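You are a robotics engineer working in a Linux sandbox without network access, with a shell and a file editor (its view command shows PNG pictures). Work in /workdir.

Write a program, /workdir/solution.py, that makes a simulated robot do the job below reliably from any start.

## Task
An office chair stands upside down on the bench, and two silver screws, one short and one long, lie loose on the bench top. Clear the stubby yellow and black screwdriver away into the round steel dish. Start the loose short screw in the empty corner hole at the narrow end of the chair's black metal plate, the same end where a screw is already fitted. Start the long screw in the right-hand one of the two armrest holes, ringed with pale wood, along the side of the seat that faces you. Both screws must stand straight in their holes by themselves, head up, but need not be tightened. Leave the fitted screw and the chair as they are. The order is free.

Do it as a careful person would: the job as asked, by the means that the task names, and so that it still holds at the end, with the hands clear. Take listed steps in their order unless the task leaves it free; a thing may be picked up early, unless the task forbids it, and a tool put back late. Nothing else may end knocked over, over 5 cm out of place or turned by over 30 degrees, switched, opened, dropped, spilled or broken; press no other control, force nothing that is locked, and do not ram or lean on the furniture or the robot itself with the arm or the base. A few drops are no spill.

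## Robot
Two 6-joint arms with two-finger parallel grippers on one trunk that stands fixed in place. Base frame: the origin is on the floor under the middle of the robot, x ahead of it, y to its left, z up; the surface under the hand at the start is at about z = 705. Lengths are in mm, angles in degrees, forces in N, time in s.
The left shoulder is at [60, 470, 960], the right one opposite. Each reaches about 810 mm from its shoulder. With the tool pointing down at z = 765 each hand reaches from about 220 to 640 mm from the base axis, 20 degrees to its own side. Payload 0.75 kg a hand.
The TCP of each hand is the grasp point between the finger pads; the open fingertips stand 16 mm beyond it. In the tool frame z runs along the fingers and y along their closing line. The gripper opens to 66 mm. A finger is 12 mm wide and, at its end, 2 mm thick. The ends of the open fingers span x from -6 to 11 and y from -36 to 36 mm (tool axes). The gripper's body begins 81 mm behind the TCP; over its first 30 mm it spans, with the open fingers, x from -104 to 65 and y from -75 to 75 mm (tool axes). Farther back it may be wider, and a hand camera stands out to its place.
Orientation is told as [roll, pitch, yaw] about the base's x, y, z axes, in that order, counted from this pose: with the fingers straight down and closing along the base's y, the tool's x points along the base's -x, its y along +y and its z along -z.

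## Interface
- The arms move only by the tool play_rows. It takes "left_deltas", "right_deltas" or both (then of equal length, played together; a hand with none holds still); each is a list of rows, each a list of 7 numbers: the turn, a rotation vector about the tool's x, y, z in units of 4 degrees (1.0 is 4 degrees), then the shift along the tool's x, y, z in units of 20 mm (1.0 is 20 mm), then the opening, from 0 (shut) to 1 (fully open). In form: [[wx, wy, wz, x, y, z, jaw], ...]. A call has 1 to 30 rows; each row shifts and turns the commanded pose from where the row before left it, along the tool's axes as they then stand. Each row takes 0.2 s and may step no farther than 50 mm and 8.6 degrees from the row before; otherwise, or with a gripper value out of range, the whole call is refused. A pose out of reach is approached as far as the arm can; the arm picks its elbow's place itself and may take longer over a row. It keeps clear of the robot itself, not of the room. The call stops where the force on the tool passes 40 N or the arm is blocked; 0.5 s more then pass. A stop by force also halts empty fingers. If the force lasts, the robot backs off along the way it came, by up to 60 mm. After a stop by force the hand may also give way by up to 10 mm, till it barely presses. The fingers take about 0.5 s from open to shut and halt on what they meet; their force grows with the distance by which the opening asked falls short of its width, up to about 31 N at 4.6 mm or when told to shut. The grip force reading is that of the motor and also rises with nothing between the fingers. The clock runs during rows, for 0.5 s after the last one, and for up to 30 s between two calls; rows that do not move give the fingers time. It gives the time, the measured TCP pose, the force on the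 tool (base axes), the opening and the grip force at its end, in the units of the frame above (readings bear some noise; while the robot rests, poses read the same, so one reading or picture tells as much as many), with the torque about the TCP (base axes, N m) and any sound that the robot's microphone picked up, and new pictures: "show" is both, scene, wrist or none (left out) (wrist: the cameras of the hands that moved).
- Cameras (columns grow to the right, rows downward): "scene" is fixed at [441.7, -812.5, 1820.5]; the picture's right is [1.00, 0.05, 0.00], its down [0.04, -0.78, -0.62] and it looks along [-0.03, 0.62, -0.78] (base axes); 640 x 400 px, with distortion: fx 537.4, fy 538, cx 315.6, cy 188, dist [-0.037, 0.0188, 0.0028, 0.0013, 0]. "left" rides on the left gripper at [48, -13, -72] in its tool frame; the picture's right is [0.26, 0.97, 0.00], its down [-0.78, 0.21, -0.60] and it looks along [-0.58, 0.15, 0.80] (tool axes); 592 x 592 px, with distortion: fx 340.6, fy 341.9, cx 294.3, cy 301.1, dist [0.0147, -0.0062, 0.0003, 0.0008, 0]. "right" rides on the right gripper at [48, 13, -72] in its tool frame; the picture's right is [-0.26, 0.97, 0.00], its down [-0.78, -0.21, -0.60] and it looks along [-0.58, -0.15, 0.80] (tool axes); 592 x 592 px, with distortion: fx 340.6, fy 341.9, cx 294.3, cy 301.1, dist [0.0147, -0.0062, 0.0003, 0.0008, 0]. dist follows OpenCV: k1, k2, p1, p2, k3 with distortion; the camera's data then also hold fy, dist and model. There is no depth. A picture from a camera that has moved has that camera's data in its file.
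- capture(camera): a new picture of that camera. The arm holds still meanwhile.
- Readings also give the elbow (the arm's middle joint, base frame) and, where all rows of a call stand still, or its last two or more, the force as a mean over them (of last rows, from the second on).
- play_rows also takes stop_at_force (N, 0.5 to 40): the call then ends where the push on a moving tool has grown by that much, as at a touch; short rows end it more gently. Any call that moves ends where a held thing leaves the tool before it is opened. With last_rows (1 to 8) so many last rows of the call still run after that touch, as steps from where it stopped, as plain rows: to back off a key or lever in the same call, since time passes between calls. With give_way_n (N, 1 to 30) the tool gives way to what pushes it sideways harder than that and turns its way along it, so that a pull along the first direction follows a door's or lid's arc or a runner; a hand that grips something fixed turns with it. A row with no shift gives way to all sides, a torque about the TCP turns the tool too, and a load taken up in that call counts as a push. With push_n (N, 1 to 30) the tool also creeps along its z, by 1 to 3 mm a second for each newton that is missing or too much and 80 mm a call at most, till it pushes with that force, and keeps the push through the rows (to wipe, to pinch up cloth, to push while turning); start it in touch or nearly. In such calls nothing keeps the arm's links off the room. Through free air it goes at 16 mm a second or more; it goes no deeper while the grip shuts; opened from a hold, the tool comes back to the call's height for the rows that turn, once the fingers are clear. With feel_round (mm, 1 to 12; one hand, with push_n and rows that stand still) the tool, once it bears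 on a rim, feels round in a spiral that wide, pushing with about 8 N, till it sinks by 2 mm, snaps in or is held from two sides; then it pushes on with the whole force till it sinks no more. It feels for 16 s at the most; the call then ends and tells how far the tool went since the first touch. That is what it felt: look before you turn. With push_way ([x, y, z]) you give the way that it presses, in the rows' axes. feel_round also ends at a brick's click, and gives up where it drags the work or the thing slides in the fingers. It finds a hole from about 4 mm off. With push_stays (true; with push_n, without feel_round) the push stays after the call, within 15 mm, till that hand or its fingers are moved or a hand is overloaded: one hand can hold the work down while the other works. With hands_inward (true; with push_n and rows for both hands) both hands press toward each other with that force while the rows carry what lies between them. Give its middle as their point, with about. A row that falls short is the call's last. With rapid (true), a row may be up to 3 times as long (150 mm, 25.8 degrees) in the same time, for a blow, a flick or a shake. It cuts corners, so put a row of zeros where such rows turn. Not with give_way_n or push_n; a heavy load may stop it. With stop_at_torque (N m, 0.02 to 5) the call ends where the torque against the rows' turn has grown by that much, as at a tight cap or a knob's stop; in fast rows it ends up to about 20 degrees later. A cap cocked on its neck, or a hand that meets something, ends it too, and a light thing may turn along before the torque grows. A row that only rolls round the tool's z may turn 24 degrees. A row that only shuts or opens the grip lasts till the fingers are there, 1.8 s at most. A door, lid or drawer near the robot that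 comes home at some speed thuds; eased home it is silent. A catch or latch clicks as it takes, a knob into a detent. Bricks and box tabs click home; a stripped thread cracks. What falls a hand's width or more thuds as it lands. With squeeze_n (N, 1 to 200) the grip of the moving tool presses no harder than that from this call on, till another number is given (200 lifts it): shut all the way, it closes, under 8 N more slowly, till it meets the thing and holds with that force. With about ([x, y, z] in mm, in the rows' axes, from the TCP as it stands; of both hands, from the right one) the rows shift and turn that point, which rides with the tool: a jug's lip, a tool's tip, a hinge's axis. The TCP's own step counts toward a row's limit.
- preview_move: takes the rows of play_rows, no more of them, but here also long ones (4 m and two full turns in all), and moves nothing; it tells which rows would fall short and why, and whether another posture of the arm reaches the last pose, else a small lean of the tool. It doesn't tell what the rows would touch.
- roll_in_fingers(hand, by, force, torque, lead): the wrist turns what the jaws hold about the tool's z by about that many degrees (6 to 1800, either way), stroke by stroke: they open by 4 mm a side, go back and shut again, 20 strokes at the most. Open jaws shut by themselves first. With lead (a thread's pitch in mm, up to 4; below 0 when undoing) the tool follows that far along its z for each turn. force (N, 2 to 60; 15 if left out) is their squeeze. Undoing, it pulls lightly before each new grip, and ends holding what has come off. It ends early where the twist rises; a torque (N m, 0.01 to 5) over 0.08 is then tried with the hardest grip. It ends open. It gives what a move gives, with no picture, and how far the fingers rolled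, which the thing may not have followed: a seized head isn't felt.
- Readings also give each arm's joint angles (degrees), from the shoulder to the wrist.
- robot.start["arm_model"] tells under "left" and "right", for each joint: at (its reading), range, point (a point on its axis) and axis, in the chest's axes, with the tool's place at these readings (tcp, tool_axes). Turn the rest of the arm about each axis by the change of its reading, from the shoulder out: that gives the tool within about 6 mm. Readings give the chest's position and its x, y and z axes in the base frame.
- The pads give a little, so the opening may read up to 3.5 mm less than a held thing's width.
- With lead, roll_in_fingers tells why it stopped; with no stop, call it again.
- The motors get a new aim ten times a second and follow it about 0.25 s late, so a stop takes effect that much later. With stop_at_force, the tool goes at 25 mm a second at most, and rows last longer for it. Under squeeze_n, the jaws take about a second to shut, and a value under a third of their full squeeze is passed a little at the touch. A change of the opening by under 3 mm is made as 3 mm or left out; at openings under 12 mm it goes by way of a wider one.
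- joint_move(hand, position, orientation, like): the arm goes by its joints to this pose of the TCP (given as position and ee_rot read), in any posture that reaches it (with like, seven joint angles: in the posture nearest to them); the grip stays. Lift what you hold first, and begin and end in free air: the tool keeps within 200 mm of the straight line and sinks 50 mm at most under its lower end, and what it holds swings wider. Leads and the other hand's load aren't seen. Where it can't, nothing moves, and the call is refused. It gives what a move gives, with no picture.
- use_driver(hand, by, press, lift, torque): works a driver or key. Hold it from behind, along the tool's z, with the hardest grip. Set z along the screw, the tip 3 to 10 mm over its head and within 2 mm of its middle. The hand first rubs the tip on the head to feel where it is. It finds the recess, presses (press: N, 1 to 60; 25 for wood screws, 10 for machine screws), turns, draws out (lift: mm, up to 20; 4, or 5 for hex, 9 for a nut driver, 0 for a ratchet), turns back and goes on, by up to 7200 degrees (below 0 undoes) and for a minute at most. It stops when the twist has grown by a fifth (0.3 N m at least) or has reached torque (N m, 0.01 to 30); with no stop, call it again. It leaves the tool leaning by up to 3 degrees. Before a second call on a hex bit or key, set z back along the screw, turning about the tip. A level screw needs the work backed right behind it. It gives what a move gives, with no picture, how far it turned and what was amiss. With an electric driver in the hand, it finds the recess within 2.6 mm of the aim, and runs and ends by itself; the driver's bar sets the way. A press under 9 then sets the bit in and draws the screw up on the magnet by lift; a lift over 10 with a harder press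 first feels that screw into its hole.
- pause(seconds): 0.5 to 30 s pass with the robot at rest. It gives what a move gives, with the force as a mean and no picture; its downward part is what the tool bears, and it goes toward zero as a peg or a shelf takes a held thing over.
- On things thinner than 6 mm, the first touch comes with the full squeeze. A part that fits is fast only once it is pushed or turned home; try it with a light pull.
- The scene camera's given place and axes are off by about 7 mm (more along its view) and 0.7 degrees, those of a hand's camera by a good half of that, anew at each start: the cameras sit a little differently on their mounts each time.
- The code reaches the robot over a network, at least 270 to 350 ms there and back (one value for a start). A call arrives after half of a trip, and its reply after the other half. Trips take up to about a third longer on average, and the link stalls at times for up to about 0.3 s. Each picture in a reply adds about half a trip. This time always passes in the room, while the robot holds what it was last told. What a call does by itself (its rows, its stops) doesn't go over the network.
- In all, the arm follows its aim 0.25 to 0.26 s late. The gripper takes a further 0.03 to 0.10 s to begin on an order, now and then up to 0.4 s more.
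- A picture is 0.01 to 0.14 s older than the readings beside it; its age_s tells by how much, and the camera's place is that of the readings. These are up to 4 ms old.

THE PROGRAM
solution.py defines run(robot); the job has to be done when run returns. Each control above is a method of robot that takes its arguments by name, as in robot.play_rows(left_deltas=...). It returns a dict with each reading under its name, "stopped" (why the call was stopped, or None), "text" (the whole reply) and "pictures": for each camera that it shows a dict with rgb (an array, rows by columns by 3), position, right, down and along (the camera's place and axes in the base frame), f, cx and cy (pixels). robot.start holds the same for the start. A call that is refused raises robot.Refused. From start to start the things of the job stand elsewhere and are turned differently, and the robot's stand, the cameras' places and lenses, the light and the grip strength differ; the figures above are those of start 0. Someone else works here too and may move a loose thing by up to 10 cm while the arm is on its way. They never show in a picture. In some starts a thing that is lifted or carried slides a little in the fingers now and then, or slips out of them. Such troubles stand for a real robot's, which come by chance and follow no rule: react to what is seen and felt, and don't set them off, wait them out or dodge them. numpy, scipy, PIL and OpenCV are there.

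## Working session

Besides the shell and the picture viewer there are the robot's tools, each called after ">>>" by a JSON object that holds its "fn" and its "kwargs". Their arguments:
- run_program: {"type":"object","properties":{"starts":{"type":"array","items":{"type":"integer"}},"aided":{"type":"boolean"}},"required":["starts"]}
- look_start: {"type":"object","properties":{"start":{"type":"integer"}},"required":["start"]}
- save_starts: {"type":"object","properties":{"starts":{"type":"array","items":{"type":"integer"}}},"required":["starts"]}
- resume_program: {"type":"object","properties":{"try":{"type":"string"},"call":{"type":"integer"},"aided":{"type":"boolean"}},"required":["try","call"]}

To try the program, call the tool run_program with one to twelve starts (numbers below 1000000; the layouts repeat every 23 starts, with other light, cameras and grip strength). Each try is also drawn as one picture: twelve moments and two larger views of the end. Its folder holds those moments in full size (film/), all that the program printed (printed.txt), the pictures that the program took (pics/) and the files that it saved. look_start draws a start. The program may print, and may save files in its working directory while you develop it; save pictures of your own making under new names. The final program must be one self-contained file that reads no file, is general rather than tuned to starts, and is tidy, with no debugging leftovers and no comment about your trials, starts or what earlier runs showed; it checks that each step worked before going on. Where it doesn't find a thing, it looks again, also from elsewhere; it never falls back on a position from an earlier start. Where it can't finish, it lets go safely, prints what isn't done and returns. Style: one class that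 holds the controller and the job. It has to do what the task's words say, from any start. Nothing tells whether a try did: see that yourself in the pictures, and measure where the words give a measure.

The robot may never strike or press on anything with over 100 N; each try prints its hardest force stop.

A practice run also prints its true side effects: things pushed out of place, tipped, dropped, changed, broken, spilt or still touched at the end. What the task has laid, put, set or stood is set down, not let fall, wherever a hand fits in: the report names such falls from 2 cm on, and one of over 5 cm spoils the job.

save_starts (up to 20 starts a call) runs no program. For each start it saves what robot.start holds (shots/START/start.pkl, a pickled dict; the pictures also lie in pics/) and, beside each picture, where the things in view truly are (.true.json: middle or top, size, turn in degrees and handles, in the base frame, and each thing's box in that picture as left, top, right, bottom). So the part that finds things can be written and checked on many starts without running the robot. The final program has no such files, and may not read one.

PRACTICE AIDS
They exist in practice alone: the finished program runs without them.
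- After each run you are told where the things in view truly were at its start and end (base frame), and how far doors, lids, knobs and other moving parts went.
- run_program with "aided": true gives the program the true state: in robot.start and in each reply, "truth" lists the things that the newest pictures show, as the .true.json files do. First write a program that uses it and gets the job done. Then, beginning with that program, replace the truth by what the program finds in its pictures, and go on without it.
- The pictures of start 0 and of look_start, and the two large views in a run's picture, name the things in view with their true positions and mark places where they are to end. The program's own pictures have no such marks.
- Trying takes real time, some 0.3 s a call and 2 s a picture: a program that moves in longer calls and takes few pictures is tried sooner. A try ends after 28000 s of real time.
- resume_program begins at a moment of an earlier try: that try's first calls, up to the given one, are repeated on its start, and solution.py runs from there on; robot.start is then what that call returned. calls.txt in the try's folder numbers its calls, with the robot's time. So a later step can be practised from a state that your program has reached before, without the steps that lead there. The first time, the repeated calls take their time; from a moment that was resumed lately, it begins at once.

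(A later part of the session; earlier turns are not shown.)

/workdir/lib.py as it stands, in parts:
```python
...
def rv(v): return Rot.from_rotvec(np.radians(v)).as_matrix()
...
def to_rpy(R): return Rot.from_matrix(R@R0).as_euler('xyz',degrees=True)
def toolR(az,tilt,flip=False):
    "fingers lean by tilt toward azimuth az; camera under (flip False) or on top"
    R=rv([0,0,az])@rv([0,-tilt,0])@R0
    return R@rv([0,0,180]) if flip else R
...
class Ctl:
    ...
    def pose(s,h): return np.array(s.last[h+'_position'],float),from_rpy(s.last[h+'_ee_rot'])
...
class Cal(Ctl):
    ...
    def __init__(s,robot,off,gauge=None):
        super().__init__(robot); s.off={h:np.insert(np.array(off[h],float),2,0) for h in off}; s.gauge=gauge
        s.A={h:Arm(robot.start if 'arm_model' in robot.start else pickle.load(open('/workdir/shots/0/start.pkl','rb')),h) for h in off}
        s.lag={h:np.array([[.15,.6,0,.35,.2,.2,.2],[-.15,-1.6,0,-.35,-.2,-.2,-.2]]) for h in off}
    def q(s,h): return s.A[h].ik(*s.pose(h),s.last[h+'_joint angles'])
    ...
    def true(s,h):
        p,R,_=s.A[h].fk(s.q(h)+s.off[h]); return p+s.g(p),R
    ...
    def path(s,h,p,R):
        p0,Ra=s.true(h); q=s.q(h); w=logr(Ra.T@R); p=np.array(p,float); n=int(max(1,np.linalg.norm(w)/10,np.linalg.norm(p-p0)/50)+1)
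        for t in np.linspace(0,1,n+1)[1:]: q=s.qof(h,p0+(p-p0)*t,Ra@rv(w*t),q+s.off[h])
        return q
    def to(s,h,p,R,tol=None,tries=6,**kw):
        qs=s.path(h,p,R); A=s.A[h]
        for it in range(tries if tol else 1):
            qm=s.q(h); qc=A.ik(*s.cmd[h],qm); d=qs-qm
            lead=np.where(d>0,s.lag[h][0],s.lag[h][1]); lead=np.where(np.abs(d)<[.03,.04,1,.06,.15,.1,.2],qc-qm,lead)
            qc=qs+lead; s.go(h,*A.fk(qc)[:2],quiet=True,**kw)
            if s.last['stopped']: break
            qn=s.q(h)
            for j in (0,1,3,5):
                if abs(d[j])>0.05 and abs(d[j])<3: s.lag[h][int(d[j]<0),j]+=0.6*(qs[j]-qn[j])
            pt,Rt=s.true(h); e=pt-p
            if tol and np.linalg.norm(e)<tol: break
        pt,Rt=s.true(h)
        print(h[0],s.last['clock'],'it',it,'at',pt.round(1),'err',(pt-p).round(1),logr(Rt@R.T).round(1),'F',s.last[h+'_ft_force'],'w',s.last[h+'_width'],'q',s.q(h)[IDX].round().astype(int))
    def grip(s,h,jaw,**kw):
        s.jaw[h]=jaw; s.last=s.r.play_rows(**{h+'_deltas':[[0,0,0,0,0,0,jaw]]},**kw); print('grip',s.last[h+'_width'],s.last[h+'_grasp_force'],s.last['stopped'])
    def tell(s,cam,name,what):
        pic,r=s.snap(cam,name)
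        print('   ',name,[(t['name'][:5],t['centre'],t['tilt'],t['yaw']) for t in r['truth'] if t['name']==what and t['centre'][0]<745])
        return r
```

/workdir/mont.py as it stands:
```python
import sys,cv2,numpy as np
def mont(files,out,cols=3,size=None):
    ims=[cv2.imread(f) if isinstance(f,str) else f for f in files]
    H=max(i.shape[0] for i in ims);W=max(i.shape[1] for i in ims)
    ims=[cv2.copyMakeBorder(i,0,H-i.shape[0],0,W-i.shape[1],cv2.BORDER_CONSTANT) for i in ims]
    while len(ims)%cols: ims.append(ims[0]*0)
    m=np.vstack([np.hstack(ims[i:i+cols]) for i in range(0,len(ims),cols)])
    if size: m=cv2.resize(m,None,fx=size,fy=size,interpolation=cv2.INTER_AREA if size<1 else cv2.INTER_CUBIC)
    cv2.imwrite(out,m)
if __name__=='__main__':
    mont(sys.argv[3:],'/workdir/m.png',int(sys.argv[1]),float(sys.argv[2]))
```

```bash
cd /workdir; cat > solution.py <<'E'
import sys,os
sys.path.insert(0,'/workdir')
from lib import *
np.set_printoptions(suppress=True,linewidth=200)
def run(robot):
    c=Cal(robot,{'left':[0.54,-0.39,0.45,-0.03,-2.72,1.47],'right':[-0.7,0.03,0.07,0.5,0.16,0.43]},[-4.26,1.78,1.11,-0.15,0.01,0.42,0.39]); h='left'
    c.cmd=pickle.load(open('/workdir/runs/006_start23/cmd.pkl','rb')); c.jaw[h]=0
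    p,R=c.true(h); p=p+[0.2,-2.5,0]
    c.to(h,p,R,tol=.6); c.tell(h,'c0','short screw')
    c.to(h,p-[0,0,2],R); c.tell(h,'c1','short screw')
    way=[float(x) for x in R.T@[0,0,-1]]
    c.last=robot.play_rows(left_deltas=[[0,0,0,0,0,0,0]]*5,push_n=4,feel_round=3,push_way=way)
    print([l for l in c.last['text'].split('\n') if not l.startswith('right')],c.true(h)[0]); c.tell(h,'c2','short screw')
    p0=c.pose(h)[0]
    c.last=robot.play_rows(left_deltas=[[0,0,0,0,0,0,0]]*5); print(c.pose(h)[0]-p0,c.last['left_ft_force'])
    c.grip(h,.35); c.tell(h,'d1','short screw')
    c.last=robot.pause(seconds=1); c.tell(h,'d2','short screw')
E
```

```text
(no output)
```

>>> {"fn": "resume_program", "kwargs": {"try": "006_start23", "call": 37, "aided": true}}

```text
start 23: the program ran to its end; ended at 77 s after 16 calls; force stops 0; side effects: mechanism is still touched; picture: runs/008_start23/film.png
truly, at the start (base frame, mm): stubby screwdriver middle [515.0, -56.0, 801.0], turned -17.0 degrees; screw dish middle [298.0, -227.0, 718.0], turned 56.0 degrees; short screw middle [364.0, 169.0, 710.0], turned 0.0 degrees; near left plate hole top [641.0, 80.0, 780.0], turned -102.0 degrees; long screw middle [335.0, 86.0, 710.0], turned -90.0 degrees; near right armrest hole top [510.0, -65.0, 780.0], turned -102.0 degrees; castor middle [399.0, -2.0, 1167.0], turned -102.0 degrees; castor socket middle [567.0, -296.0, 1135.0], turned to 0.0 degrees (shut 0.0, open 360.0); gas lift middle [700.0, -27.0, 1061.0], slid to -0.0 (shut -100.0, open 0.0); five-star base middle [700.0, -27.0, 1120.0], turned to -0.0 degrees (shut 0.0, open 360.0); tilt housing middle [700.0, -34.0, 840.0], turned to -0.0 degrees (shut 0.0, open 12.0); red screwdriver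 middle [694.0, 143.0, 800.0], turned 174.0 degrees; tilt mechanism middle [700.0, -21.0, 803.0], turned -90.0 degrees; tension knob middle [700.0, -101.0, 852.0], turned to 360.0 degrees (shut 0.0, open 1440.0)
truly, at the end (base frame, mm): stubby screwdriver middle [515.0, -56.0, 801.0], turned -17.0 degrees; screw dish middle [298.0, -227.0, 718.0], turned 56.0 degrees; short screw middle [644.0, 74.0, 793.0], turned 95.0 degrees; near left plate hole top [641.0, 80.0, 780.0], turned -102.0 degrees; long screw middle [335.0, 86.0, 710.0], turned -90.0 degrees; near right armrest hole top [510.0, -65.0, 780.0], turned -102.0 degrees; tilt mechanism middle [700.0, -21.0, 803.0], turned -90.0 degrees; chair seat middle [718.0, -13.0, 745.0], turned -102.0 degrees; red screwdriver middle [694.0, 143.0, 800.0], turned 173.0 degrees; tilt housing middle [700.0, -34.0, 840.0], turned to -0.0 degrees (shut 0.0, open 12.0); height lever middle [797.0, -2.0, 845.0], turned to -0.0 degrees (shut 0.0, open 12.0); tension knob middle [700.0, -102.0, 852.0], turned to 360.0 degrees (shut 0.0, open 1440.0); castor middle [399.0, -2.0, 1167.0], turned -102.0 degrees; gas lift middle [700.0, -27.0, 1061.0], slid to -0.0 (shut -100.0, open 0.0); castor socket middle [567.0, -297.0, 1135.0], turned to 0.0 degrees (shut 0.0, open 360.0); five-star base middle [700.0, -27.0, 1120.0], turned to -0.0 degrees (shut 0.0, open 360.0)
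truly, parts that move: castor socket turns from 0 (shut) to 360 (open) degrees: 0 at the start, 0 to 0 on the way, 0 at the end; gas lift slides from -100 (shut) to 0 (open) mm: -0 at the start, -0 to -0 on the way, -0 at the end; five-star base turns from 0 (shut) to 360 (open) degrees: -0 at the start, -0 to -0 on the way, -0 at the end; tilt housing turns from 0 (shut) to 12 (open) degrees: -0 at the start, -0 to -0 on the way, -0 at the end; tension knob turns from 0 (shut) to 1440 (open) degrees: 360 at the start, 360 to 360 on the way, 360 at the end; height lever turns from 0 (shut) to 12 (open) degrees: -0 at the start, -0 to -0 on the way, -0 at the end
l 49.3 it 5 at [634.5  82.7 822.1] err [-0.1 -0.3 -1.4] [ 0.1  0.  -0.2] F [4.6, -1.2, -5.9] w 11.3 q [33 55 59  0 21 -2]
    c0 [('short', [641.0, 80.0, 804.0], 4, 129.0)]
l 50.7 it 0 at [635.2  82.  823.6] err [ 0.6 -1.   2.2] [-0.1 -0.3 -0.2] F [20.2, -13.0, -6.4] w 11.3 q [34 55 59  0 21 -2]
    c1 [('short', [641.0, 79.0, 805.0], 4, 129.0)]
['clock: 71.0', 'left_position: [639.1, 82.2, 802.2]', 'left_ee_rot: [1.8, -48.7, -35.7]', 'left_ft_force: [13.5, -7.8, 7.0]', 'left_mean force: [1.88, -1.28, 8.21]', 'left_torque: [0.09, 0.08, 0.09]', 'left_width: 10.9', 'left_grasp_force: 33.0', 'left_joint angles: [33.9, 56.4, 0.0, 61.9, -2.0, 13.0, 0.7]', 'left_elbow: [294.9, 311.9, 1076.0]', "left joints allow a turn about the tool's z of: [180.0, -170.0]", 'the left tool went since the first touch: [-4.5, -0.9, -7.9]', 'chest position: [-0.2, -0.1, 960.0]', 'chest axes: [[1.0, 0.0, 0.0003], [0.0, 1.0, 0.0], [-0.0003, 0.0, 1.0]]'] [635.31068474  77.26779919 812.06725399]
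    c2 [('short', [648.0, 73.0, 799.0], 46, 120.0)]
[-0.4  0.  -0.3] [11.2, -5.6, 6.0]
grip 22.7 0.2 None
    d1 [('short', [644.0, 74.0, 793.0], 81, 95.0)]
    d2 [('short', [644.0, 74.0, 793.0], 81, 95.0)]
```

```bash
cd /workdir; python3 -c "
from mont import *
ims=[cv2.resize(cv2.imread(f)[150:290,250:370],None,fx=3,fy=3,interpolation=cv2.INTER_CUBIC) for f in ['runs/006_start23/b7.png']+['runs/007_start23/'+n+'.png' for n in ('c0','c1','c2','c4','c6')]+['runs/008_start23/'+n+'.png' for n in ('c0','c1','c2','d1')]]
mont(ims,'m.png',5)"
```

```text
(no output)
```

View /workdir/m.png

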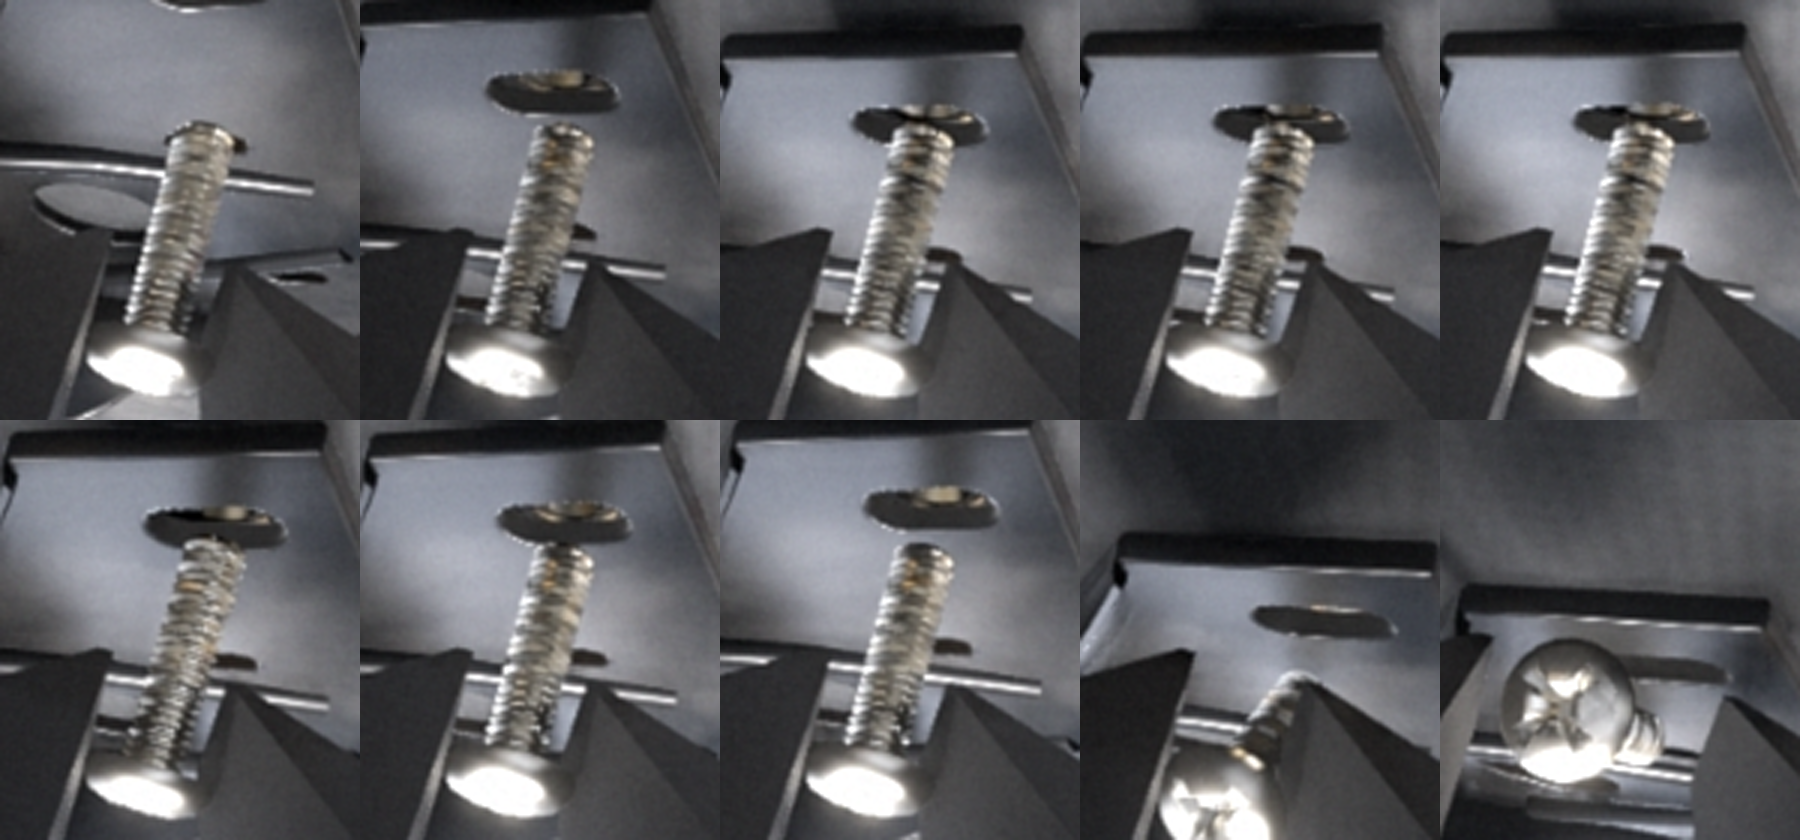

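```bash
cd /workdir; python3 -c "
import pickle,numpy as np
np.set_printoptions(suppress=True,linewidth=200,precision=2)
L=pickle.load(open('runs/004_start0/log.pkl','rb'));I=[0,1,3,4,5,6]
for k in list(range(2,10))+list(range(31,40))+list(range(45,73))+list(range(87,91)):
    tag,t,qc,qm,q,tau=L[k]; print(tag,t,'qc',qc[I],'q',q[I],'e',(q-qc)[I])
"
```

```text
c 5.8 qc [33.78 34.67 87.55  0.44 17.83 -0.63] q [34.  33.9 88.1  0.5 18.6 -0.3] e [ 0.22 -0.77  0.55  0.06  0.77  0.33]
j0 +0.5 6.8 qc [34.28 34.67 87.55  0.44 17.83 -0.63] q [34.  34.2 87.7  1.5 18.4 -1.4] e [-0.28 -0.47  0.15  1.06  0.57 -0.77]
j0 +0.5 7.9 qc [34.78 34.67 87.55  0.44 17.83 -0.63] q [34.8 34.2 87.7 -0.3 18.2  0.3] e [ 0.02 -0.47  0.15 -0.74  0.37  0.93]
j0 +0.5 8.9 qc [35.28 34.67 87.55  0.44 17.83 -0.63] q [35.2 34.2 87.7 -0.1 17.9  0.2] e [-0.08 -0.47  0.15 -0.54  0.07  0.83]
j0 +0.5 10.0 qc [35.78 34.67 87.55  0.44 17.83 -0.63] q [35.6 34.3 87.7  0.5 18.1 -0.3] e [-0.18 -0.37  0.15  0.06  0.27  0.33]
j0 +1.0 11.0 qc [36.78 34.67 87.55  0.44 17.83 -0.63] q [36.7 34.3 87.7 -0.1 17.8  0.2] e [-0.08 -0.37  0.15 -0.54 -0.03  0.83]
j0 -0.5 12.1 qc [36.28 34.67 87.55  0.44 17.83 -0.63] q [36.5 34.3 87.7  0.8 17.8 -1. ] e [ 0.22 -0.37  0.15  0.36 -0.03 -0.37]
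j0 -0.5 13.2 qc [35.78 34.67 87.55  0.44 17.83 -0.63] q [36.  34.3 87.7  0.6 18.2 -0.6] e [ 0.22 -0.37  0.15  0.16  0.37  0.03]
j3 +0.5 36.9 qc [33.78 34.67 87.05  0.44 17.83 -0.63] q [33.8 36.4 87.3  1.4 18.1 -1.2] e [ 0.02  1.73  0.25  0.96  0.27 -0.57]
j3 +0.5 37.9 qc [33.78 34.67 86.55  0.44 17.83 -0.63] q [33.8 36.4 86.7  1.3 18.3 -1.3] e [ 0.02  1.73  0.15  0.86  0.47 -0.67]
j3 +0.5 39.0 qc [33.78 34.67 86.05  0.44 17.83 -0.63] q [33.8 36.3 86.4  1.8 18.2 -1.7] e [ 0.02  1.63  0.35  1.36  0.37 -1.07]
j3 +0.5 40.0 qc [33.78 34.67 85.55  0.44 17.83 -0.63] q [33.8 36.3 85.6  1.2 18.4 -1.2] e [ 0.02  1.63  0.05  0.76  0.57 -0.57]
j3 +1.0 41.1 qc [33.78 34.67 84.55  0.44 17.83 -0.63] q [33.8 36.3 85.   1.1 18.2 -1.2] e [ 0.02  1.63  0.45  0.66  0.37 -0.57]
j3 -0.5 42.2 qc [33.78 34.67 85.05  0.44 17.83 -0.63] q [33.8 36.3 84.9  1.  17.6 -1.2] e [ 0.02  1.63 -0.15  0.56 -0.23 -0.57]
j3 -0.5 43.3 qc [33.78 34.67 85.55  0.44 17.83 -0.63] q [33.8 36.2 85.2  1.9 17.9 -1.9] e [ 0.02  1.53 -0.35  1.46  0.07 -1.27]
j3 -0.5 44.4 qc [33.78 34.67 86.05  0.44 17.83 -0.63] q [33.8 36.2 85.6  0.7 18.1 -0.4] e [ 0.02  1.53 -0.45  0.26  0.27  0.23]
j3 -0.5 45.4 qc [33.78 34.67 86.55  0.44 17.83 -0.63] q [33.8 36.1 86.3  0.6 17.7 -0.2] e [ 0.02  1.43 -0.25  0.16 -0.13  0.43]
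j4 +0.5 51.8 qc [33.78 34.67 87.55  0.94 17.83 -0.63] q [33.8 36.  87.7  1.2 18.  -0.8] e [ 0.02  1.33  0.15  0.26  0.17 -0.17]
j4 +0.5 52.8 qc [33.78 34.67 87.55  1.44 17.83 -0.63] q [33.8 36.  87.7  1.2 18.1 -0.2] e [ 0.02  1.33  0.15 -0.24  0.27  0.43]
j4 +0.5 53.9 qc [33.78 34.67 87.55  1.94 17.83 -0.63] q [33.8 35.9 87.6  2.  18.1 -0.6] e [0.02 1.23 0.05 0.06 0.27 0.03]
j4 +0.5 54.9 qc [33.78 34.67 87.55  2.44 17.83 -0.63] q [33.8 35.9 87.6  2.4 18.  -0.3] e [ 0.02  1.23  0.05 -0.04  0.17  0.33]
j4 +1.0 56.1 qc [33.78 34.67 87.55  3.44 17.83 -0.63] q [33.8 35.9 87.5  3.1 18.2 -0.1] e [ 0.02  1.23 -0.05 -0.34  0.37  0.53]
j4 -0.5 57.1 qc [33.78 34.67 87.55  2.94 17.83 -0.63] q [33.8 35.9 87.5  3.8 18.1 -0.9] e [ 0.02  1.23 -0.05  0.86  0.27 -0.27]
j4 -0.5 58.2 qc [33.78 34.67 87.55  2.44 17.83 -0.63] q [33.8 35.9 87.5  3.2 18.1 -0.9] e [ 0.02  1.23 -0.05  0.76  0.27 -0.27]
j4 -0.5 59.2 qc [33.78 34.67 87.55  1.94 17.83 -0.63] q [33.8 35.8 87.5  2.8 18.1 -1.2] e [ 0.02  1.13 -0.05  0.86  0.27 -0.57]
j4 -0.5 60.3 qc [33.78 34.67 87.55  1.44 17.83 -0.63] q [33.8 35.8 87.5  2.8 18.1 -1.2] e [ 0.02  1.13 -0.05  1.36  0.27 -0.57]
j4 -0.5 61.5 qc [33.78 34.67 87.55  0.94 17.83 -0.63] q [33.8 35.8 87.5  2.1 17.9 -1.3] e [ 0.02  1.13 -0.05  1.16  0.07 -0.67]
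j4 -0.5 62.6 qc [33.78 34.67 87.55  0.44 17.83 -0.63] q [33.8 35.8 87.5  1.5 18.1 -1.4] e [ 0.02  1.13 -0.05  1.06  0.27 -0.77]
j4 -1.0 63.7 qc [33.78 34.67 87.55 -0.56 17.83 -0.63] q [33.8 35.8 87.5 -0.2 18.1 -0.6] e [ 0.02  1.13 -0.05  0.36  0.27  0.03]
j4 -1.0 64.9 qc [33.78 34.67 87.55 -1.56 17.83 -0.63] q [33.8 35.8 87.4 -0.7 17.9 -1.1] e [ 0.02  1.13 -0.15  0.86  0.07 -0.47]
j4 +2.0 65.9 qc [33.78 34.67 87.55  0.44 17.83 -0.63] q [33.8 35.7 87.4  0.8 18.  -1.4] e [ 0.02  1.03 -0.15  0.36  0.17 -0.77]
j5 +0.5 66.9 qc [33.78 34.67 87.55  0.44 18.33 -0.63] q [33.8 35.7 87.5  0.7 18.1 -0.4] e [ 0.02  1.03 -0.05  0.26 -0.23  0.23]
j5 +0.5 68.0 qc [33.78 34.67 87.55  0.44 18.83 -0.63] q [33.8 35.7 87.5  0.4 18.5 -0.1] e [ 0.02  1.03 -0.05 -0.04 -0.33  0.53]
j5 +0.5 69.1 qc [33.78 34.67 87.55  0.44 19.33 -0.63] q [33.8 35.7 87.5  1.8 19.2 -1.7] e [ 0.02  1.03 -0.05  1.36 -0.13 -1.07]
j5 +0.5 70.3 qc [33.78 34.67 87.55  0.44 19.83 -0.63] q [33.8 35.7 87.5  1.8 19.8 -1.7] e [ 0.02  1.03 -0.05  1.36 -0.03 -1.07]
j5 +1.0 71.4 qc [33.78 34.67 87.55  0.44 20.83 -0.63] q [33.8 35.7 87.4  1.6 21.  -1.6] e [ 0.02  1.03 -0.15  1.16  0.17 -0.97]
j5 -0.5 72.4 qc [33.78 34.67 87.55  0.44 20.33 -0.63] q [33.8 35.6 87.4  0.7 21.  -0.5] e [ 0.02  0.93 -0.15  0.26  0.67  0.13]
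j5 -0.5 73.5 qc [33.78 34.67 87.55  0.44 19.83 -0.63] q [33.8 35.6 87.3  0.1 20.6  0. ] e [ 0.02  0.93 -0.25 -0.34  0.77  0.63]
j5 -0.5 74.6 qc [33.78 34.67 87.55  0.44 19.33 -0.63] q [33.8 35.6 87.3  0.1 19.7  0. ] e [ 0.02  0.93 -0.25 -0.34  0.37  0.63]
j5 -0.5 75.7 qc [33.78 34.67 87.55  0.44 18.83 -0.63] q [33.8 35.6 87.3  0.1 19.7  0.1] e [ 0.02  0.93 -0.25 -0.34  0.87  0.73]
j5 -0.5 76.7 qc [33.78 34.67 87.55  0.44 18.33 -0.63] q [33.8 35.6 87.3  1.3 18.7 -1.4] e [ 0.02  0.93 -0.25  0.86  0.37 -0.77]
j5 -0.5 77.7 qc [33.78 34.67 87.55  0.44 17.83 -0.63] q [33.8 35.6 87.3  0.6 18.6 -0.3] e [ 0.02  0.93 -0.25  0.16  0.77  0.33]
j5 -1.0 78.8 qc [33.78 34.67 87.55  0.44 16.83 -0.63] q [33.8 35.6 87.3  0.6 17.1 -0.5] e [ 0.02  0.93 -0.25  0.16  0.27  0.13]
j5 -1.0 79.9 qc [33.78 34.67 87.55  0.44 15.83 -0.63] q [33.8 35.6 87.3  0.8 16.  -0.5] e [ 0.02  0.93 -0.25  0.36  0.17  0.13]
j5 +2.0 80.9 qc [33.78 34.67 87.55  0.44 17.83 -0.63] q [33.8 35.6 87.3  0.4 17.7 -0.1] e [ 0.02  0.93 -0.25 -0.04 -0.13  0.53]
pause 99.9 qc [33.78 34.67 87.55  0.44 17.83 -0.63] q [33.9 35.4 87.3  0.1 18.1 -0.2] e [ 0.12  0.73 -0.25 -0.34  0.27  0.43]
pause 103.7 qc [33.78 34.67 87.55  0.44 17.83 -0.63] q [33.9 35.4 87.3  0.1 18.1 -0.1] e [ 0.12  0.73 -0.25 -0.34  0.27  0.53]
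pause 107.5 qc [33.78 34.67 87.55  0.44 17.83 -0.63] q [33.9 35.4 87.3  0.1 18.1 -0.1] e [ 0.12  0.73 -0.25 -0.34  0.27  0.53]
pause 111.3 qc [33.78 34.67 87.55  0.44 17.83 -0.63] q [33.9 35.3 87.3  0.1 18.1 -0.1] e [ 0.12  0.63 -0.25 -0.34  0.27  0.53]
```

```bash
cd /workdir; python3 - <<'E'
s=open('lib.py').read()
s=s.replace("""            for j in (0,1,3,5):
                if abs(d[j])>0.05 and abs(d[j])<3: s.lag[h][int(d[j]<0),j]+=0.6*(qs[j]-qn[j])
""","")
s=s.replace("[[.15,.6,0,.35,.2,.2,.2],[-.15,-1.6,0,-.35,-.2,-.2,-.2]]","[[.15,.55,0,.3,0,.15,0],[-.15,-1.7,0,-.3,-.2,-.45,-.2]]")
open('lib.py','w').write(s)
E
cat > solution.py <<'E'
import sys,os
sys.path.insert(0,'/workdir')
from lib import *
np.set_printoptions(suppress=True,linewidth=200)
def run(robot):
    c=Cal(robot,{'left':[0.54,-0.39,0.45,-0.03,-2.72,1.47],'right':[-0.7,0.03,0.07,0.5,0.16,0.43]},[-4.26,1.78,1.11,-0.15,0.01,0.42,0.39]); h='left'
    c.cmd=pickle.load(open('/workdir/runs/006_start23/cmd.pkl','rb')); c.jaw[h]=0
    p,R=c.true(h)
    c.to(h,[634,83,828],R)
    for z in (825,823,821.5,820,818.5,817,815.5,814,812,810,808):
        c.to(h,[634,83,z],R); c.tell(h,f'c{z}','short screw')
        if c.true(h)[0][2]-z>5: break
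    if c.true(h)[0][2]>819: return
    c.grip(h,.35); c.tell(h,'d1','short screw')
    c.last=robot.pause(seconds=1); c.tell(h,'d2','short screw')
    p,R=c.true(h)
    c.to(h,p-R[:,2]*25,R); c.tell(h,'d3','short screw')
E
```

```text
(no output)
```

>>> {"fn": "resume_program", "kwargs": {"try": "006_start23", "call": 37, "aided": true}}

```text
start 23: the program ran to its end; ended at 66 s after 29 calls; force stops 0; side effects: none; picture: runs/009_start23/film.png
truly, at the start (base frame, mm): stubby screwdriver middle [515.0, -56.0, 801.0], turned -17.0 degrees; screw dish middle [298.0, -227.0, 718.0], turned 56.0 degrees; short screw middle [364.0, 169.0, 710.0], turned 0.0 degrees; near left plate hole top [641.0, 80.0, 780.0], turned -102.0 degrees; long screw middle [335.0, 86.0, 710.0], turned -90.0 degrees; near right armrest hole top [510.0, -65.0, 780.0], turned -102.0 degrees; castor middle [399.0, -2.0, 1167.0], turned -102.0 degrees; castor socket middle [567.0, -296.0, 1135.0], turned to 0.0 degrees (shut 0.0, open 360.0); gas lift middle [700.0, -27.0, 1061.0], slid to -0.0 (shut -100.0, open 0.0); five-star base middle [700.0, -27.0, 1120.0], turned to -0.0 degrees (shut 0.0, open 360.0); tilt housing middle [700.0, -34.0, 840.0], turned to -0.0 degrees (shut 0.0, open 12.0); red screwdriver middle [694.0, 143.0, 800.0], turned 174.0 degrees; tilt mechanism middle [700.0, -21.0, 803.0], turned -90.0 degrees; tension knob middle [700.0, -101.0, 852.0], turned to 360.0 degrees (shut 0.0, open 1440.0)
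truly, at the end (base frame, mm): stubby screwdriver middle [515.0, -56.0, 801.0], turned -17.0 degrees; screw dish middle [298.0, -227.0, 718.0], turned 56.0 degrees; short screw middle [641.0, 80.0, 793.0], turned 129.0 degrees; near left plate hole top [641.0, 80.0, 780.0], turned -102.0 degrees; long screw middle [335.0, 86.0, 710.0], turned -90.0 degrees; near right armrest hole top [510.0, -65.0, 780.0], turned -102.0 degrees; red screwdriver middle [694.0, 143.0, 800.0], turned 174.0 degrees; tilt mechanism middle [700.0, -21.0, 803.0], turned -90.0 degrees; tilt housing middle [700.0, -34.0, 840.0], turned to -0.0 degrees (shut 0.0, open 12.0); chair seat middle [718.0, -13.0, 745.0], turned -102.0 degrees; height lever middle [797.0, -2.0, 845.0], turned to -0.0 degrees (shut 0.0, open 12.0); castor middle [399.0, -2.0, 1167.0], turned -102.0 degrees; tension knob middle [700.0, -101.0, 852.0], turned to 360.0 degrees (shut 0.0, open 1440.0); gas lift middle [700.0, -27.0, 1061.0], slid to -0.0 (shut -100.0, open 0.0); castor socket middle [567.0, -296.0, 1135.0], turned to 0.0 degrees (shut 0.0, open 360.0); five-star base middle [700.0, -27.0, 1120.0], turned to -0.0 degrees (shut 0.0, open 360.0)
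truly, parts that move: castor socket turns from 0 (shut) to 360 (open) degrees: 0 at the start, 0 to 0 on the way, 0 at the end; gas lift slides from -100 (shut) to 0 (open) mm: -0 at the start, -0 to -0 on the way, -0 at the end; five-star base turns from 0 (shut) to 360 (open) degrees: -0 at the start, -0 to -0 on the way, -0 at the end; tilt housing turns from 0 (shut) to 12 (open) degrees: -0 at the start, -0 to -0 on the way, -0 at the end; tension knob turns from 0 (shut) to 1440 (open) degrees: 360 at the start, 360 to 360 on the way, 360 at the end; height lever turns from 0 (shut) to 12 (open) degrees: -0 at the start, -0 to -0 on the way, -0 at the end
l 43.8 it 0 at [633.3  84.8 823.9] err [-0.7  1.8 -4.1] [0.5 0.3 0. ] F [-1.4, 1.9, -8.2] w 11.3 q [33 55 60 -1 21 -1]
l 44.9 it 0 at [634.7  83.2 825.8] err [0.7 0.2 0.8] [ 0.2 -0.2 -0.1] F [-11.4, 10.0, 5.2] w 11.3 q [33 55 60  0 21 -1]
    c825 [('short', [641.0, 81.0, 807.0], 4, 130.0)]
l 46.4 it 0 at [634.8  82.6 824.1] err [ 0.8 -0.4  1.1] [-0.1 -0.4  0. ] F [2.6, -1.8, 4.4] w 11.3 q [34 55 60  0 20 -1]
    c823 [('short', [641.0, 80.0, 805.0], 4, 130.0)]
l 47.8 it 0 at [634.   82.5 822.1] err [ 0.  -0.5  0.6] [-0.1 -0.2 -0.1] F [-14.3, 10.9, 3.7] w 11.3 q [34 55 60  0 20 -1]
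    c821.5 [('short', [639.0, 80.0, 802.0], 4, 129.0)]
l 49.3 it 0 at [633.4  82.8 820.4] err [-0.6 -0.2  0.4] [0.2 0.4 0. ] F [-19.5, 13.7, 4.6] w 11.3 q [34 55 60  0 21 -1]
    c820 [('short', [639.0, 80.0, 801.0], 4, 130.0)]
l 50.8 it 0 at [634.5  82.4 818.3] err [ 0.5 -0.6 -0.2] [-0.2 -0.1 -0.1] F [3.3, -2.3, 5.5] w 11.3 q [34 56 60  0 20 -2]
    c818.5 [('short', [641.0, 80.0, 799.0], 4, 130.0)]
l 52.2 it 0 at [634.8  82.7 817.7] err [ 0.8 -0.3  0.7] [-0.1 -0.   0. ] F [1.4, -1.8, 4.4] w 11.3 q [33 56 59  0 20 -2]
    c817 [('short', [641.0, 80.0, 798.0], 4, 130.0)]
l 53.7 it 0 at [634.6  82.8 816.9] err [ 0.6 -0.2  1.4] [-0.2 -0.1  0.1] F [-5.0, 3.7, 6.9] w 11.3 q [33 56 60  0 20 -1]
    c815.5 [('short', [641.0, 80.0, 798.0], 4, 130.0)]
l 55.1 it 0 at [634.3  82.6 814. ] err [ 0.3 -0.4  0. ] [-0.2 -0.1  0.2] F [2.4, 0.6, 4.8] w 11.3 q [34 56 60 -1 20 -1]
    c814 [('short', [640.0, 80.0, 794.0], 4, 130.0)]
l 56.6 it 0 at [634.   82.5 812.2] err [ 0.  -0.5  0.2] [-0.1 -0.3  0. ] F [5.0, -4.1, 4.8] w 11.3 q [34 56 60  0 19 -1]
    c812 [('short', [640.0, 80.0, 793.0], 4, 130.0)]
l 58.0 it 0 at [634.5  82.3 812. ] err [ 0.5 -0.7  2. ] [-0.  0. -0.] F [-21.1, 13.6, 6.4] w 11.3 q [34 56 59  0 20 -1]
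    c810 [('short', [640.0, 80.0, 793.0], 4, 129.0)]
l 59.5 it 0 at [635.1  81.9 811.8] err [ 1.1 -1.1  3.8] [-0.2 -0.2 -0. ] F [-0.4, -1.5, 6.8] w 11.3 q [34 57 59  0 19 -1]
    c808 [('short', [641.0, 80.0, 793.0], 5, 129.0)]
grip 23.3 0.1 None
    d1 [('short', [641.0, 80.0, 793.0], 5, 129.0)]
    d2 [('short', [641.0, 80.0, 793.0], 5, 129.0)]
l 65.5 it 0 at [622.7  92.6 825.2] err [ 2.9  0.5 -3.3] [ 0.3 -0.1  0.2] F [19.6, -13.2, -7.1] w 23.3 q [33 52 66 -1 17 -1]
    d3 [('short', [641.0, 80.0, 793.0], 5, 129.0)]
```

```bash
cd /workdir; cat runs/009_start23/calls.txt | tail -12 | tr '\n' ';'; cat > solution.py <<'E'
import sys,os
sys.path.insert(0,'/workdir')
from lib import *
np.set_printoptions(suppress=True,linewidth=200)
def run(robot):
    c=Cal(robot,{'left':[0.54,-0.39,0.45,-0.03,-2.72,1.47],'right':[-0.7,0.03,0.07,0.5,0.16,0.43]},[-4.26,1.78,1.11,-0.15,0.01,0.42,0.39]); h='left'
    c.cmd=pickle.load(open('/workdir/runs/006_start23/cmd.pkl','rb')); c.jaw[h]=0
    p,R=c.true(h)
    c.to(h,[634,83,828],R)
    for z in (825,823,821.5,820,818.5,817,815.5,814,812,810):
        c.to(h,[634,83,z],R)
    c.tell(h,f'c','short screw')
    if c.true(h)[0][2]>815: return
    p,R=c.true(h); g=np.array([-1,0,11.5]); o=p+R@g; print(o)
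    o[:2]=[641.3,78.2]
    def turn(a,b,dz=0):
        out=sys.stdout; sys.stdout=open(os.devnull,'w')
        for k,t in enumerate(np.linspace(a,b,int(abs(a-b)/8)+1)[1:]):
            if t==b: sys.stdout=out
            Rt=rv([0,0,t])@R; c.to(h,o-Rt@g+[0,0,dz],Rt)
        sys.stdout=out
    turn(0,-24,-2); c.tell(h,'e0','short screw')
    for k in range(9):
        c.grip(h,.35); turn(-24,24,0); c.grip(h,0,squeeze_n=12); c.tell(h,f'f{k}','short screw')
        turn(24,-24,-2); c.tell(h,f'e{k+1}','short screw')
    c.grip(h,.35); c.tell(h,'d1','short screw')
E
```

```text
55 56.6 s play_rows;56 56.9 s capture;57 58.0 s play_rows;58 58.3 s capture;59 59.5 s play_rows;60 59.8 s capture;61 61.6 s play_rows;62 61.9 s capture;63 63.8 s pause;64 64.1 s capture;65 65.5 s play_rows;66 65.8 s capture;
```

>>> {"fn": "resume_program", "kwargs": {"try": "006_start23", "call": 37, "aided": true}}

```text
start 23: the program ran to its end; ended at 234 s after 162 calls; force stops 1, the hardest at 54 N; side effects: none; picture: runs/010_start23/film.png
truly, at the start (base frame, mm): stubby screwdriver middle [515.0, -56.0, 801.0], turned -17.0 degrees; screw dish middle [298.0, -227.0, 718.0], turned 56.0 degrees; short screw middle [364.0, 169.0, 710.0], turned 0.0 degrees; near left plate hole top [641.0, 80.0, 780.0], turned -102.0 degrees; long screw middle [335.0, 86.0, 710.0], turned -90.0 degrees; near right armrest hole top [510.0, -65.0, 780.0], turned -102.0 degrees; castor middle [399.0, -2.0, 1167.0], turned -102.0 degrees; castor socket middle [567.0, -296.0, 1135.0], turned to 0.0 degrees (shut 0.0, open 360.0); gas lift middle [700.0, -27.0, 1061.0], slid to -0.0 (shut -100.0, open 0.0); five-star base middle [700.0, -27.0, 1120.0], turned to -0.0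 degrees (shut 0.0, open 360.0); tilt housing middle [700.0, -34.0, 840.0], turned to -0.0 degrees (shut 0.0, open 12.0); red screwdriver middle [694.0, 143.0, 800.0], turned 174.0 degrees; tilt mechanism middle [700.0, -21.0, 803.0], turned -90.0 degrees; tension knob middle [700.0, -101.0, 852.0], turned to 360.0 degrees (shut 0.0, open 1440.0)
truly, at the end (base frame, mm): stubby screwdriver middle [515.0, -56.0, 801.0], turned -17.0 degrees; screw dish middle [298.0, -227.0, 718.0], turned 56.0 degrees; short screw middle [644.0, 74.0, 793.0], turned 122.0 degrees; near left plate hole top [641.0, 80.0, 780.0], turned -102.0 degrees; long screw middle [335.0, 86.0, 710.0], turned -90.0 degrees; near right armrest hole top [510.0, -65.0, 780.0], turned -102.0 degrees; tilt mechanism middle [700.0, -21.0, 803.0], turned -90.0 degrees; short screw middle [759.0, 80.0, 779.0], turned -82.0 degrees; chair seat middle [718.0, -13.0, 745.0], turned -102.0 degrees; red screwdriver middle [694.0, 143.0, 800.0], turned 174.0 degrees; tilt housing middle [700.0, -34.0, 840.0], turned to -0.0 degrees (shut 0.0, open 12.0); height lever middle [797.0, -2.0, 845.0], turned to -0.0 degrees (shut 0.0, open 12.0); tension knob middle [700.0, -102.0, 852.0], turned to 360.0 degrees (shut 0.0, open 1440.0); castor middle [399.0, -2.0, 1167.0], turned -102.0 degrees; gas lift middle [700.0, -27.0, 1061.0], slid to -0.1 (shut -100.0, open 0.0); castor socket middle [568.0, -297.0, 1135.0], turned to 0.0 degrees (shut 0.0, open 360.0)
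truly, parts that move: castor socket turns from 0 (shut) to 360 (open) degrees: 0 at the start, 0 to 0 on the way, 0 at the end; gas lift slides from -100 (shut) to 0 (open) mm: -0 at the start, -0.1 to -0 on the way, -0.1 at the end; five-star base turns from 0 (shut) to 360 (open) degrees: -0 at the start, -0 to -0 on the way, -0 at the end; tilt housing turns from 0 (shut) to 12 (open) degrees: -0 at the start, -0 to -0 on the way, -0 at the end; tension knob turns from 0 (shut) to 1440 (open) degrees: 360 at the start, 360 to 360 on the way, 360 at the end; height lever turns from 0 (shut) to 12 (open) degrees: -0 at the start, -0 to -0 on the way, -0 at the end
44.0, 74.0, 793.0], 37, 121.0)]
grip 22.3 0.1 None
l 126.3 it 0 at [626.3  72.9 819.4] err [-6.  -6.8  7.6] [-0.4  0.3 -1.1] F [-16.9, 16.6, 4.2] w 23.1 q [ 40  59  53 -42  35  57]
grip 0.0 5.8 None
    f3 [('short', [644.0, 74.0, 793.0], 39, 121.0)]
l 136.4 it 0 at [629.   78.9 817.2] err [-7.5 -7.1  7.4] [-0.3  0.2 -1. ] F [-21.4, 9.9, 6.2] w 0.0 q [ 28  59  53  44  36 -62]
    e4 [('short', [644.0, 74.0, 793.0], 39, 121.0)]
grip 23.1 0.1 None
l 146.2 it 0 at [625.7  73.7 819.6] err [-6.6 -6.1  7.8] [-0.1  0.4 -1.2] F [-17.0, 16.4, 4.5] w 23.1 q [ 40  59  53 -42  35  57]
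grip 0.0 0.3 None
    f4 [('short', [644.0, 74.0, 793.0], 39, 121.0)]
l 155.9 it 0 at [628.4  77.9 817.1] err [-8.  -8.   7.3] [-0.1  0.2 -0.7] F [-22.3, 10.0, 5.6] w 0.0 q [ 28  59  53  43  35 -61]
    e5 [('short', [644.0, 74.0, 793.0], 39, 121.0)]
grip 23.1 0.0 None
l 164.7 it 0 at [626.   73.8 820.2] err [-6.3 -6.   8.4] [-0.2  0.3 -1. ] F [-16.2, 16.8, 5.4] w 23.1 q [ 40  59  53 -42  35  57]
grip 0.0 5.0 None
    f5 [('short', [644.0, 74.0, 793.0], 39, 121.0)]
l 174.4 it 0 at [628.5  77.9 816.2] err [-8.  -8.   6.4] [-0.5  0.3 -1. ] F [-21.4, 9.4, 4.8] w 0.0 q [ 28  59  53  44  36 -62]
    e6 [('short', [644.0, 74.0, 793.0], 40, 121.0)]
grip 23.1 0.0 None
l 183.4 it 0 at [624.5  73.8 819.6] err [-7.8 -6.   7.8] [-0.4  0.1 -1. ] F [-17.1, 16.7, 4.7] w 23.1 q [ 41  59  54 -43  35  59]
grip 0.0 0.1 None
    f6 [('short', [644.0, 74.0, 793.0], 40, 121.0)]
l 193.2 it 0 at [628.9  80.2 816.9] err [-7.6 -5.7  7.1] [-0.5  0.2 -0.9] F [-20.9, 9.5, 4.8] w 0.0 q [ 28  59  53  45  35 -63]
    e7 [('short', [644.0, 74.0, 793.0], 40, 121.0)]
grip 23.1 0.0 None
l 202.3 it 0 at [624.4  74.5 819.8] err [-7.9 -5.3  8. ] [-0.4  0.4 -1.2] F [-16.5, 15.6, 4.7] w 23.1 q [ 40  58  54 -42  35  58]
grip 0.0 0.1 None
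    f7 [('short', [644.0, 74.0, 793.0], 40, 121.0)]
l 212.3 it 0 at [628.3  80.  817.1] err [-8.2 -6.   7.3] [-0.1  0.3 -1.2] F [-21.5, 10.0, 4.8] w 0.0 q [ 28  59  53  44  36 -62]
    e8 [('short', [644.0, 74.0, 793.0], 40, 121.0)]
grip 23.1 0.0 None
l 222.3 it 0 at [624.2  74.2 819.5] err [-8.1 -5.6  7.7] [-0.1  0.1 -1.2] F [-16.4, 15.6, 4.7] w 23.1 q [ 41  58  54 -43  35  58]
grip 0.0 0.4 None
    f8 [('short', [644.0, 74.0, 793.0], 40, 121.0)]
l 231.9 it 0 at [627.2  79.8 816.8] err [-9.2 -6.1  7. ] [-0.2  0.2 -0.8] F [-20.9, 10.0, 5.3] w 0.0 q [ 28  59  54  44  35 -62]
    e9 [('short', [644.0, 74.0, 793.0], 40, 122.0)]
grip 23.1 0.1 None
    d1 [('short', [644.0, 74.0, 793.0], 40, 122.0)]
```

```bash
cd /workdir; sed -n 9,36p runs/010_start23/printed.txt | cut -c1-170
```

```text
l 51.8 it 0 at [634.1  82.4 813.7] err [ 0.1 -0.6 -0.3] [ 0.1 -0.1 -0.2] F [-2.0, 0.1, 4.7] w 11.3 q [34 56 60  0 20 -2]
l 52.8 it 0 at [633.9  82.6 812.4] err [-0.1 -0.4  0.4] [ 0.  -0.2 -0.1] F [3.9, -3.4, 4.9] w 11.3 q [34 56 60  0 20 -1]
l 53.7 it 0 at [635.   81.9 811.8] err [ 1.  -1.1  1.8] [-0.1 -0.   0.1] F [-13.8, 7.6, 5.3] w 11.3 q [34 57 59  0 20 -1]
    c [('short', [641.0, 79.0, 793.0], 5, 129.0)]
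[642.515951    76.79604515 804.71750459]
l 58.0 it 0 at [636.7  83.3 812.2] err [ 0.2 -2.6  2.4] [-0.2 -0.3  0.1] F [-20.0, 8.1, 6.2] w 11.3 q [ 27  60  51  44  35 -62]
    e0 [('short', [640.0, 79.0, 793.0], 5, 105.0)]
grip 23.3 0.0 None
l 67.7 it 0 at [632.1  81.1 810.7] err [-0.2  1.4 -1.1] [-0.   0.4 -0. ] F [-16.0, 16.8, 5.6] w 23.3 q [ 40  60  52 -43  36  58]
grip 4.2 13.6 None
    f0 [('short', [644.0, 79.0, 794.0], 16, 124.0)]
l 79.4 it 0 at [635.9  83.9 809.8] err [-0.6 -2.1  0. ] [-0.2  0.3  0.1] F [-21.9, 11.9, 12.2] w 0.0 q [ 27  61  51  43  36 -61]
    e1 [('short', [644.0, 75.0, 793.0], 31, 123.0)]
grip 17.4 0.0 stopped in row 1 (left hand): the force on the tool passed its limit at 54 N (the readings are from after the stop); the commanded pose is now the measured 
l 88.1 it 0 at [626.6  72.5 819.8] err [-5.7 -7.3  8. ] [-0.2  0.2 -1. ] F [-17.4, 16.6, 4.7] w 23.3 q [ 41  59  52 -42  36  57]
grip 0.0 0.2 None
    f1 [('short', [644.0, 74.0, 793.0], 37, 122.0)]
l 98.0 it 0 at [629.3  78.1 816.6] err [-7.2 -7.8  6.8] [-0.4  0.2 -0.9] F [-20.9, 9.1, 4.8] w 0.0 q [ 28  59  53  44  36 -62]
    e2 [('short', [644.0, 74.0, 793.0], 37, 123.0)]
grip 23.1 0.0 None
l 107.1 it 0 at [626.7  72.6 820.2] err [-5.6 -7.1  8.4] [-0.3  0.3 -1. ] F [-16.5, 15.8, 5.2] w 23.1 q [ 40  59  52 -42  36  57]
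grip 0.0 4.8 None
    f2 [('short', [644.0, 74.0, 793.0], 37, 121.0)]
l 116.7 it 0 at [629.8  78.6 816.7] err [-6.7 -7.3  6.9] [-0.3  0.3 -1. ] F [-21.5, 9.7, 5.4] w 0.0 q [ 28  60  52  44  36 -62]
    e3 [('short', [644.0, 74.0, 793.0], 37, 121.0)]
grip 22.3 0.1 None
l 126.3 it 0 at [626.3  72.9 819.4] err [-6.  -6.8  7.6] [-0.4  0.3 -1.1] F [-16.9, 16.6, 4.2] w 23.1 q [ 40  59  53 -42  35  57]
grip 0.0 5.8 None
```

```bash
cd /workdir; python3 -c "
from mont import *
ims=[cv2.resize(cv2.imread(f)[150:330,220:400],None,fx=2.2,fy=2.2,interpolation=cv2.INTER_CUBIC) for f in ['runs/009_start23/'+n+'.png' for n in ('c810','d1','d3')]+['runs/010_start23/'+n+'.png' for n in ('e0','f0')]]
mont(ims,'m.png',5)"
```

```text
(no output)
```

View /workdir/m.png

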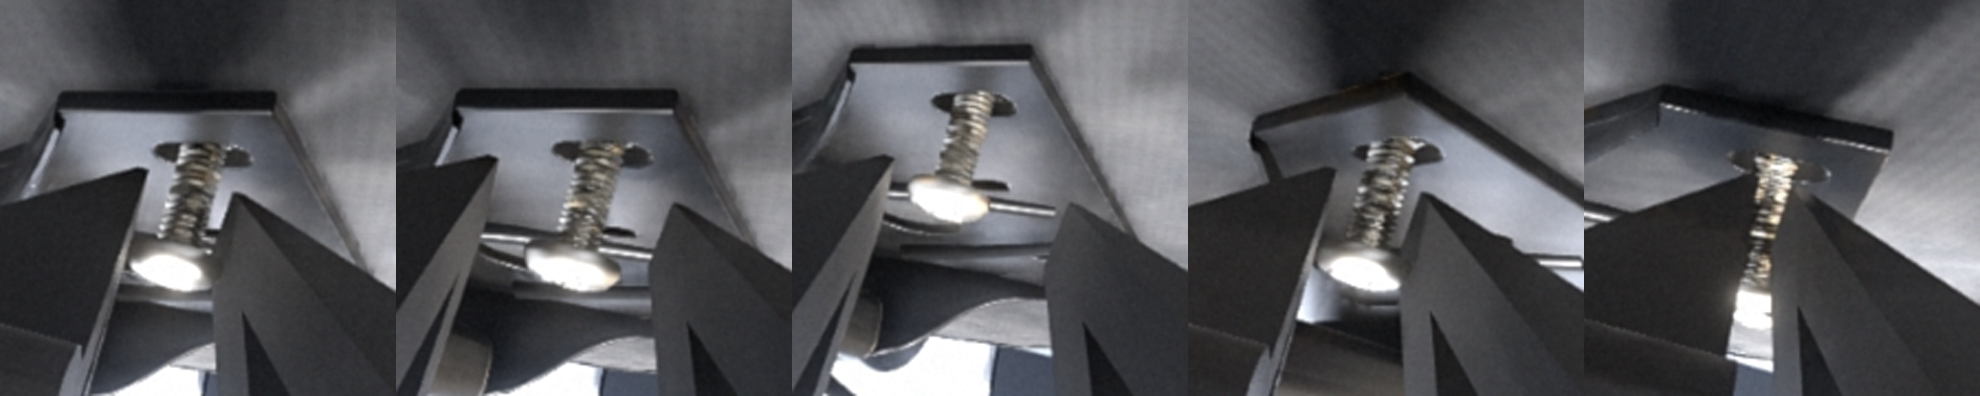

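```bash
cd /workdir; cat >> lib.py <<'E'
def _sync(s,h):
    p,R=s.pose(h); p=p+[0,0,1]; s.last=s.r.joint_move(hand=h,position=[float(x) for x in p],orientation=[float(x) for x in to_rpy(R)],like=s.last[h+'_joint angles']); s.cmd[h]=(p,R); print('sync',s.pose(h)[0]-p)
Cal.sync=_sync
def _roll(s,h,deg,jaw=None,**kw):
    n=int(np.ceil(abs(deg)/20)); 
    s.last=s.r.play_rows(**{h+'_deltas':[[0,0,deg/n/4,0,0,0,s.jaw[h]]]*n},**kw); s.cmd[h]=(s.cmd[h][0],s.cmd[h][1]@rv([0,0,deg]))
    if s.last['stopped']: print(s.last['stopped'])
Cal.roll=_roll
OFF23={'left':[0.54,-0.39,0.45,-0.03,-2.72,1.47],'right':[-0.7,0.03,0.07,0.5,0.16,0.43]};G23=[-4.26,1.78,1.11,-0.15,0.01,0.42,0.39]
E
cat > solution.py <<'E'
import sys,os
sys.path.insert(0,'/workdir')
from lib import *
np.set_printoptions(suppress=True,linewidth=200)
def run(robot):
    c=Cal(robot,OFF23,G23); h='left'
    c.sync(h)
    R=toolR(-34,32); o=np.array([641.5,78.2,804.]); g=np.array([0,0,9.])
    p=o-R@g
    c.to(h,p+[0,0,25],R); c.to(h,p+[0,0,8],R); c.to(h,p+[0,0,3],R); c.to(h,p,R); c.to(h,p,R); c.tell(h,'e0','short screw')
    c.roll(h,-30)
    for k in range(14):
        c.grip(h,0,squeeze_n=8); c.roll(h,60); c.tell(h,f'f{k}','short screw'); print(c.true(h)[0].round(1))
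        c.grip(h,.33); c.roll(h,-60)
    c.tell(h,'d1','short screw')
E
```

```text
(no output)
```

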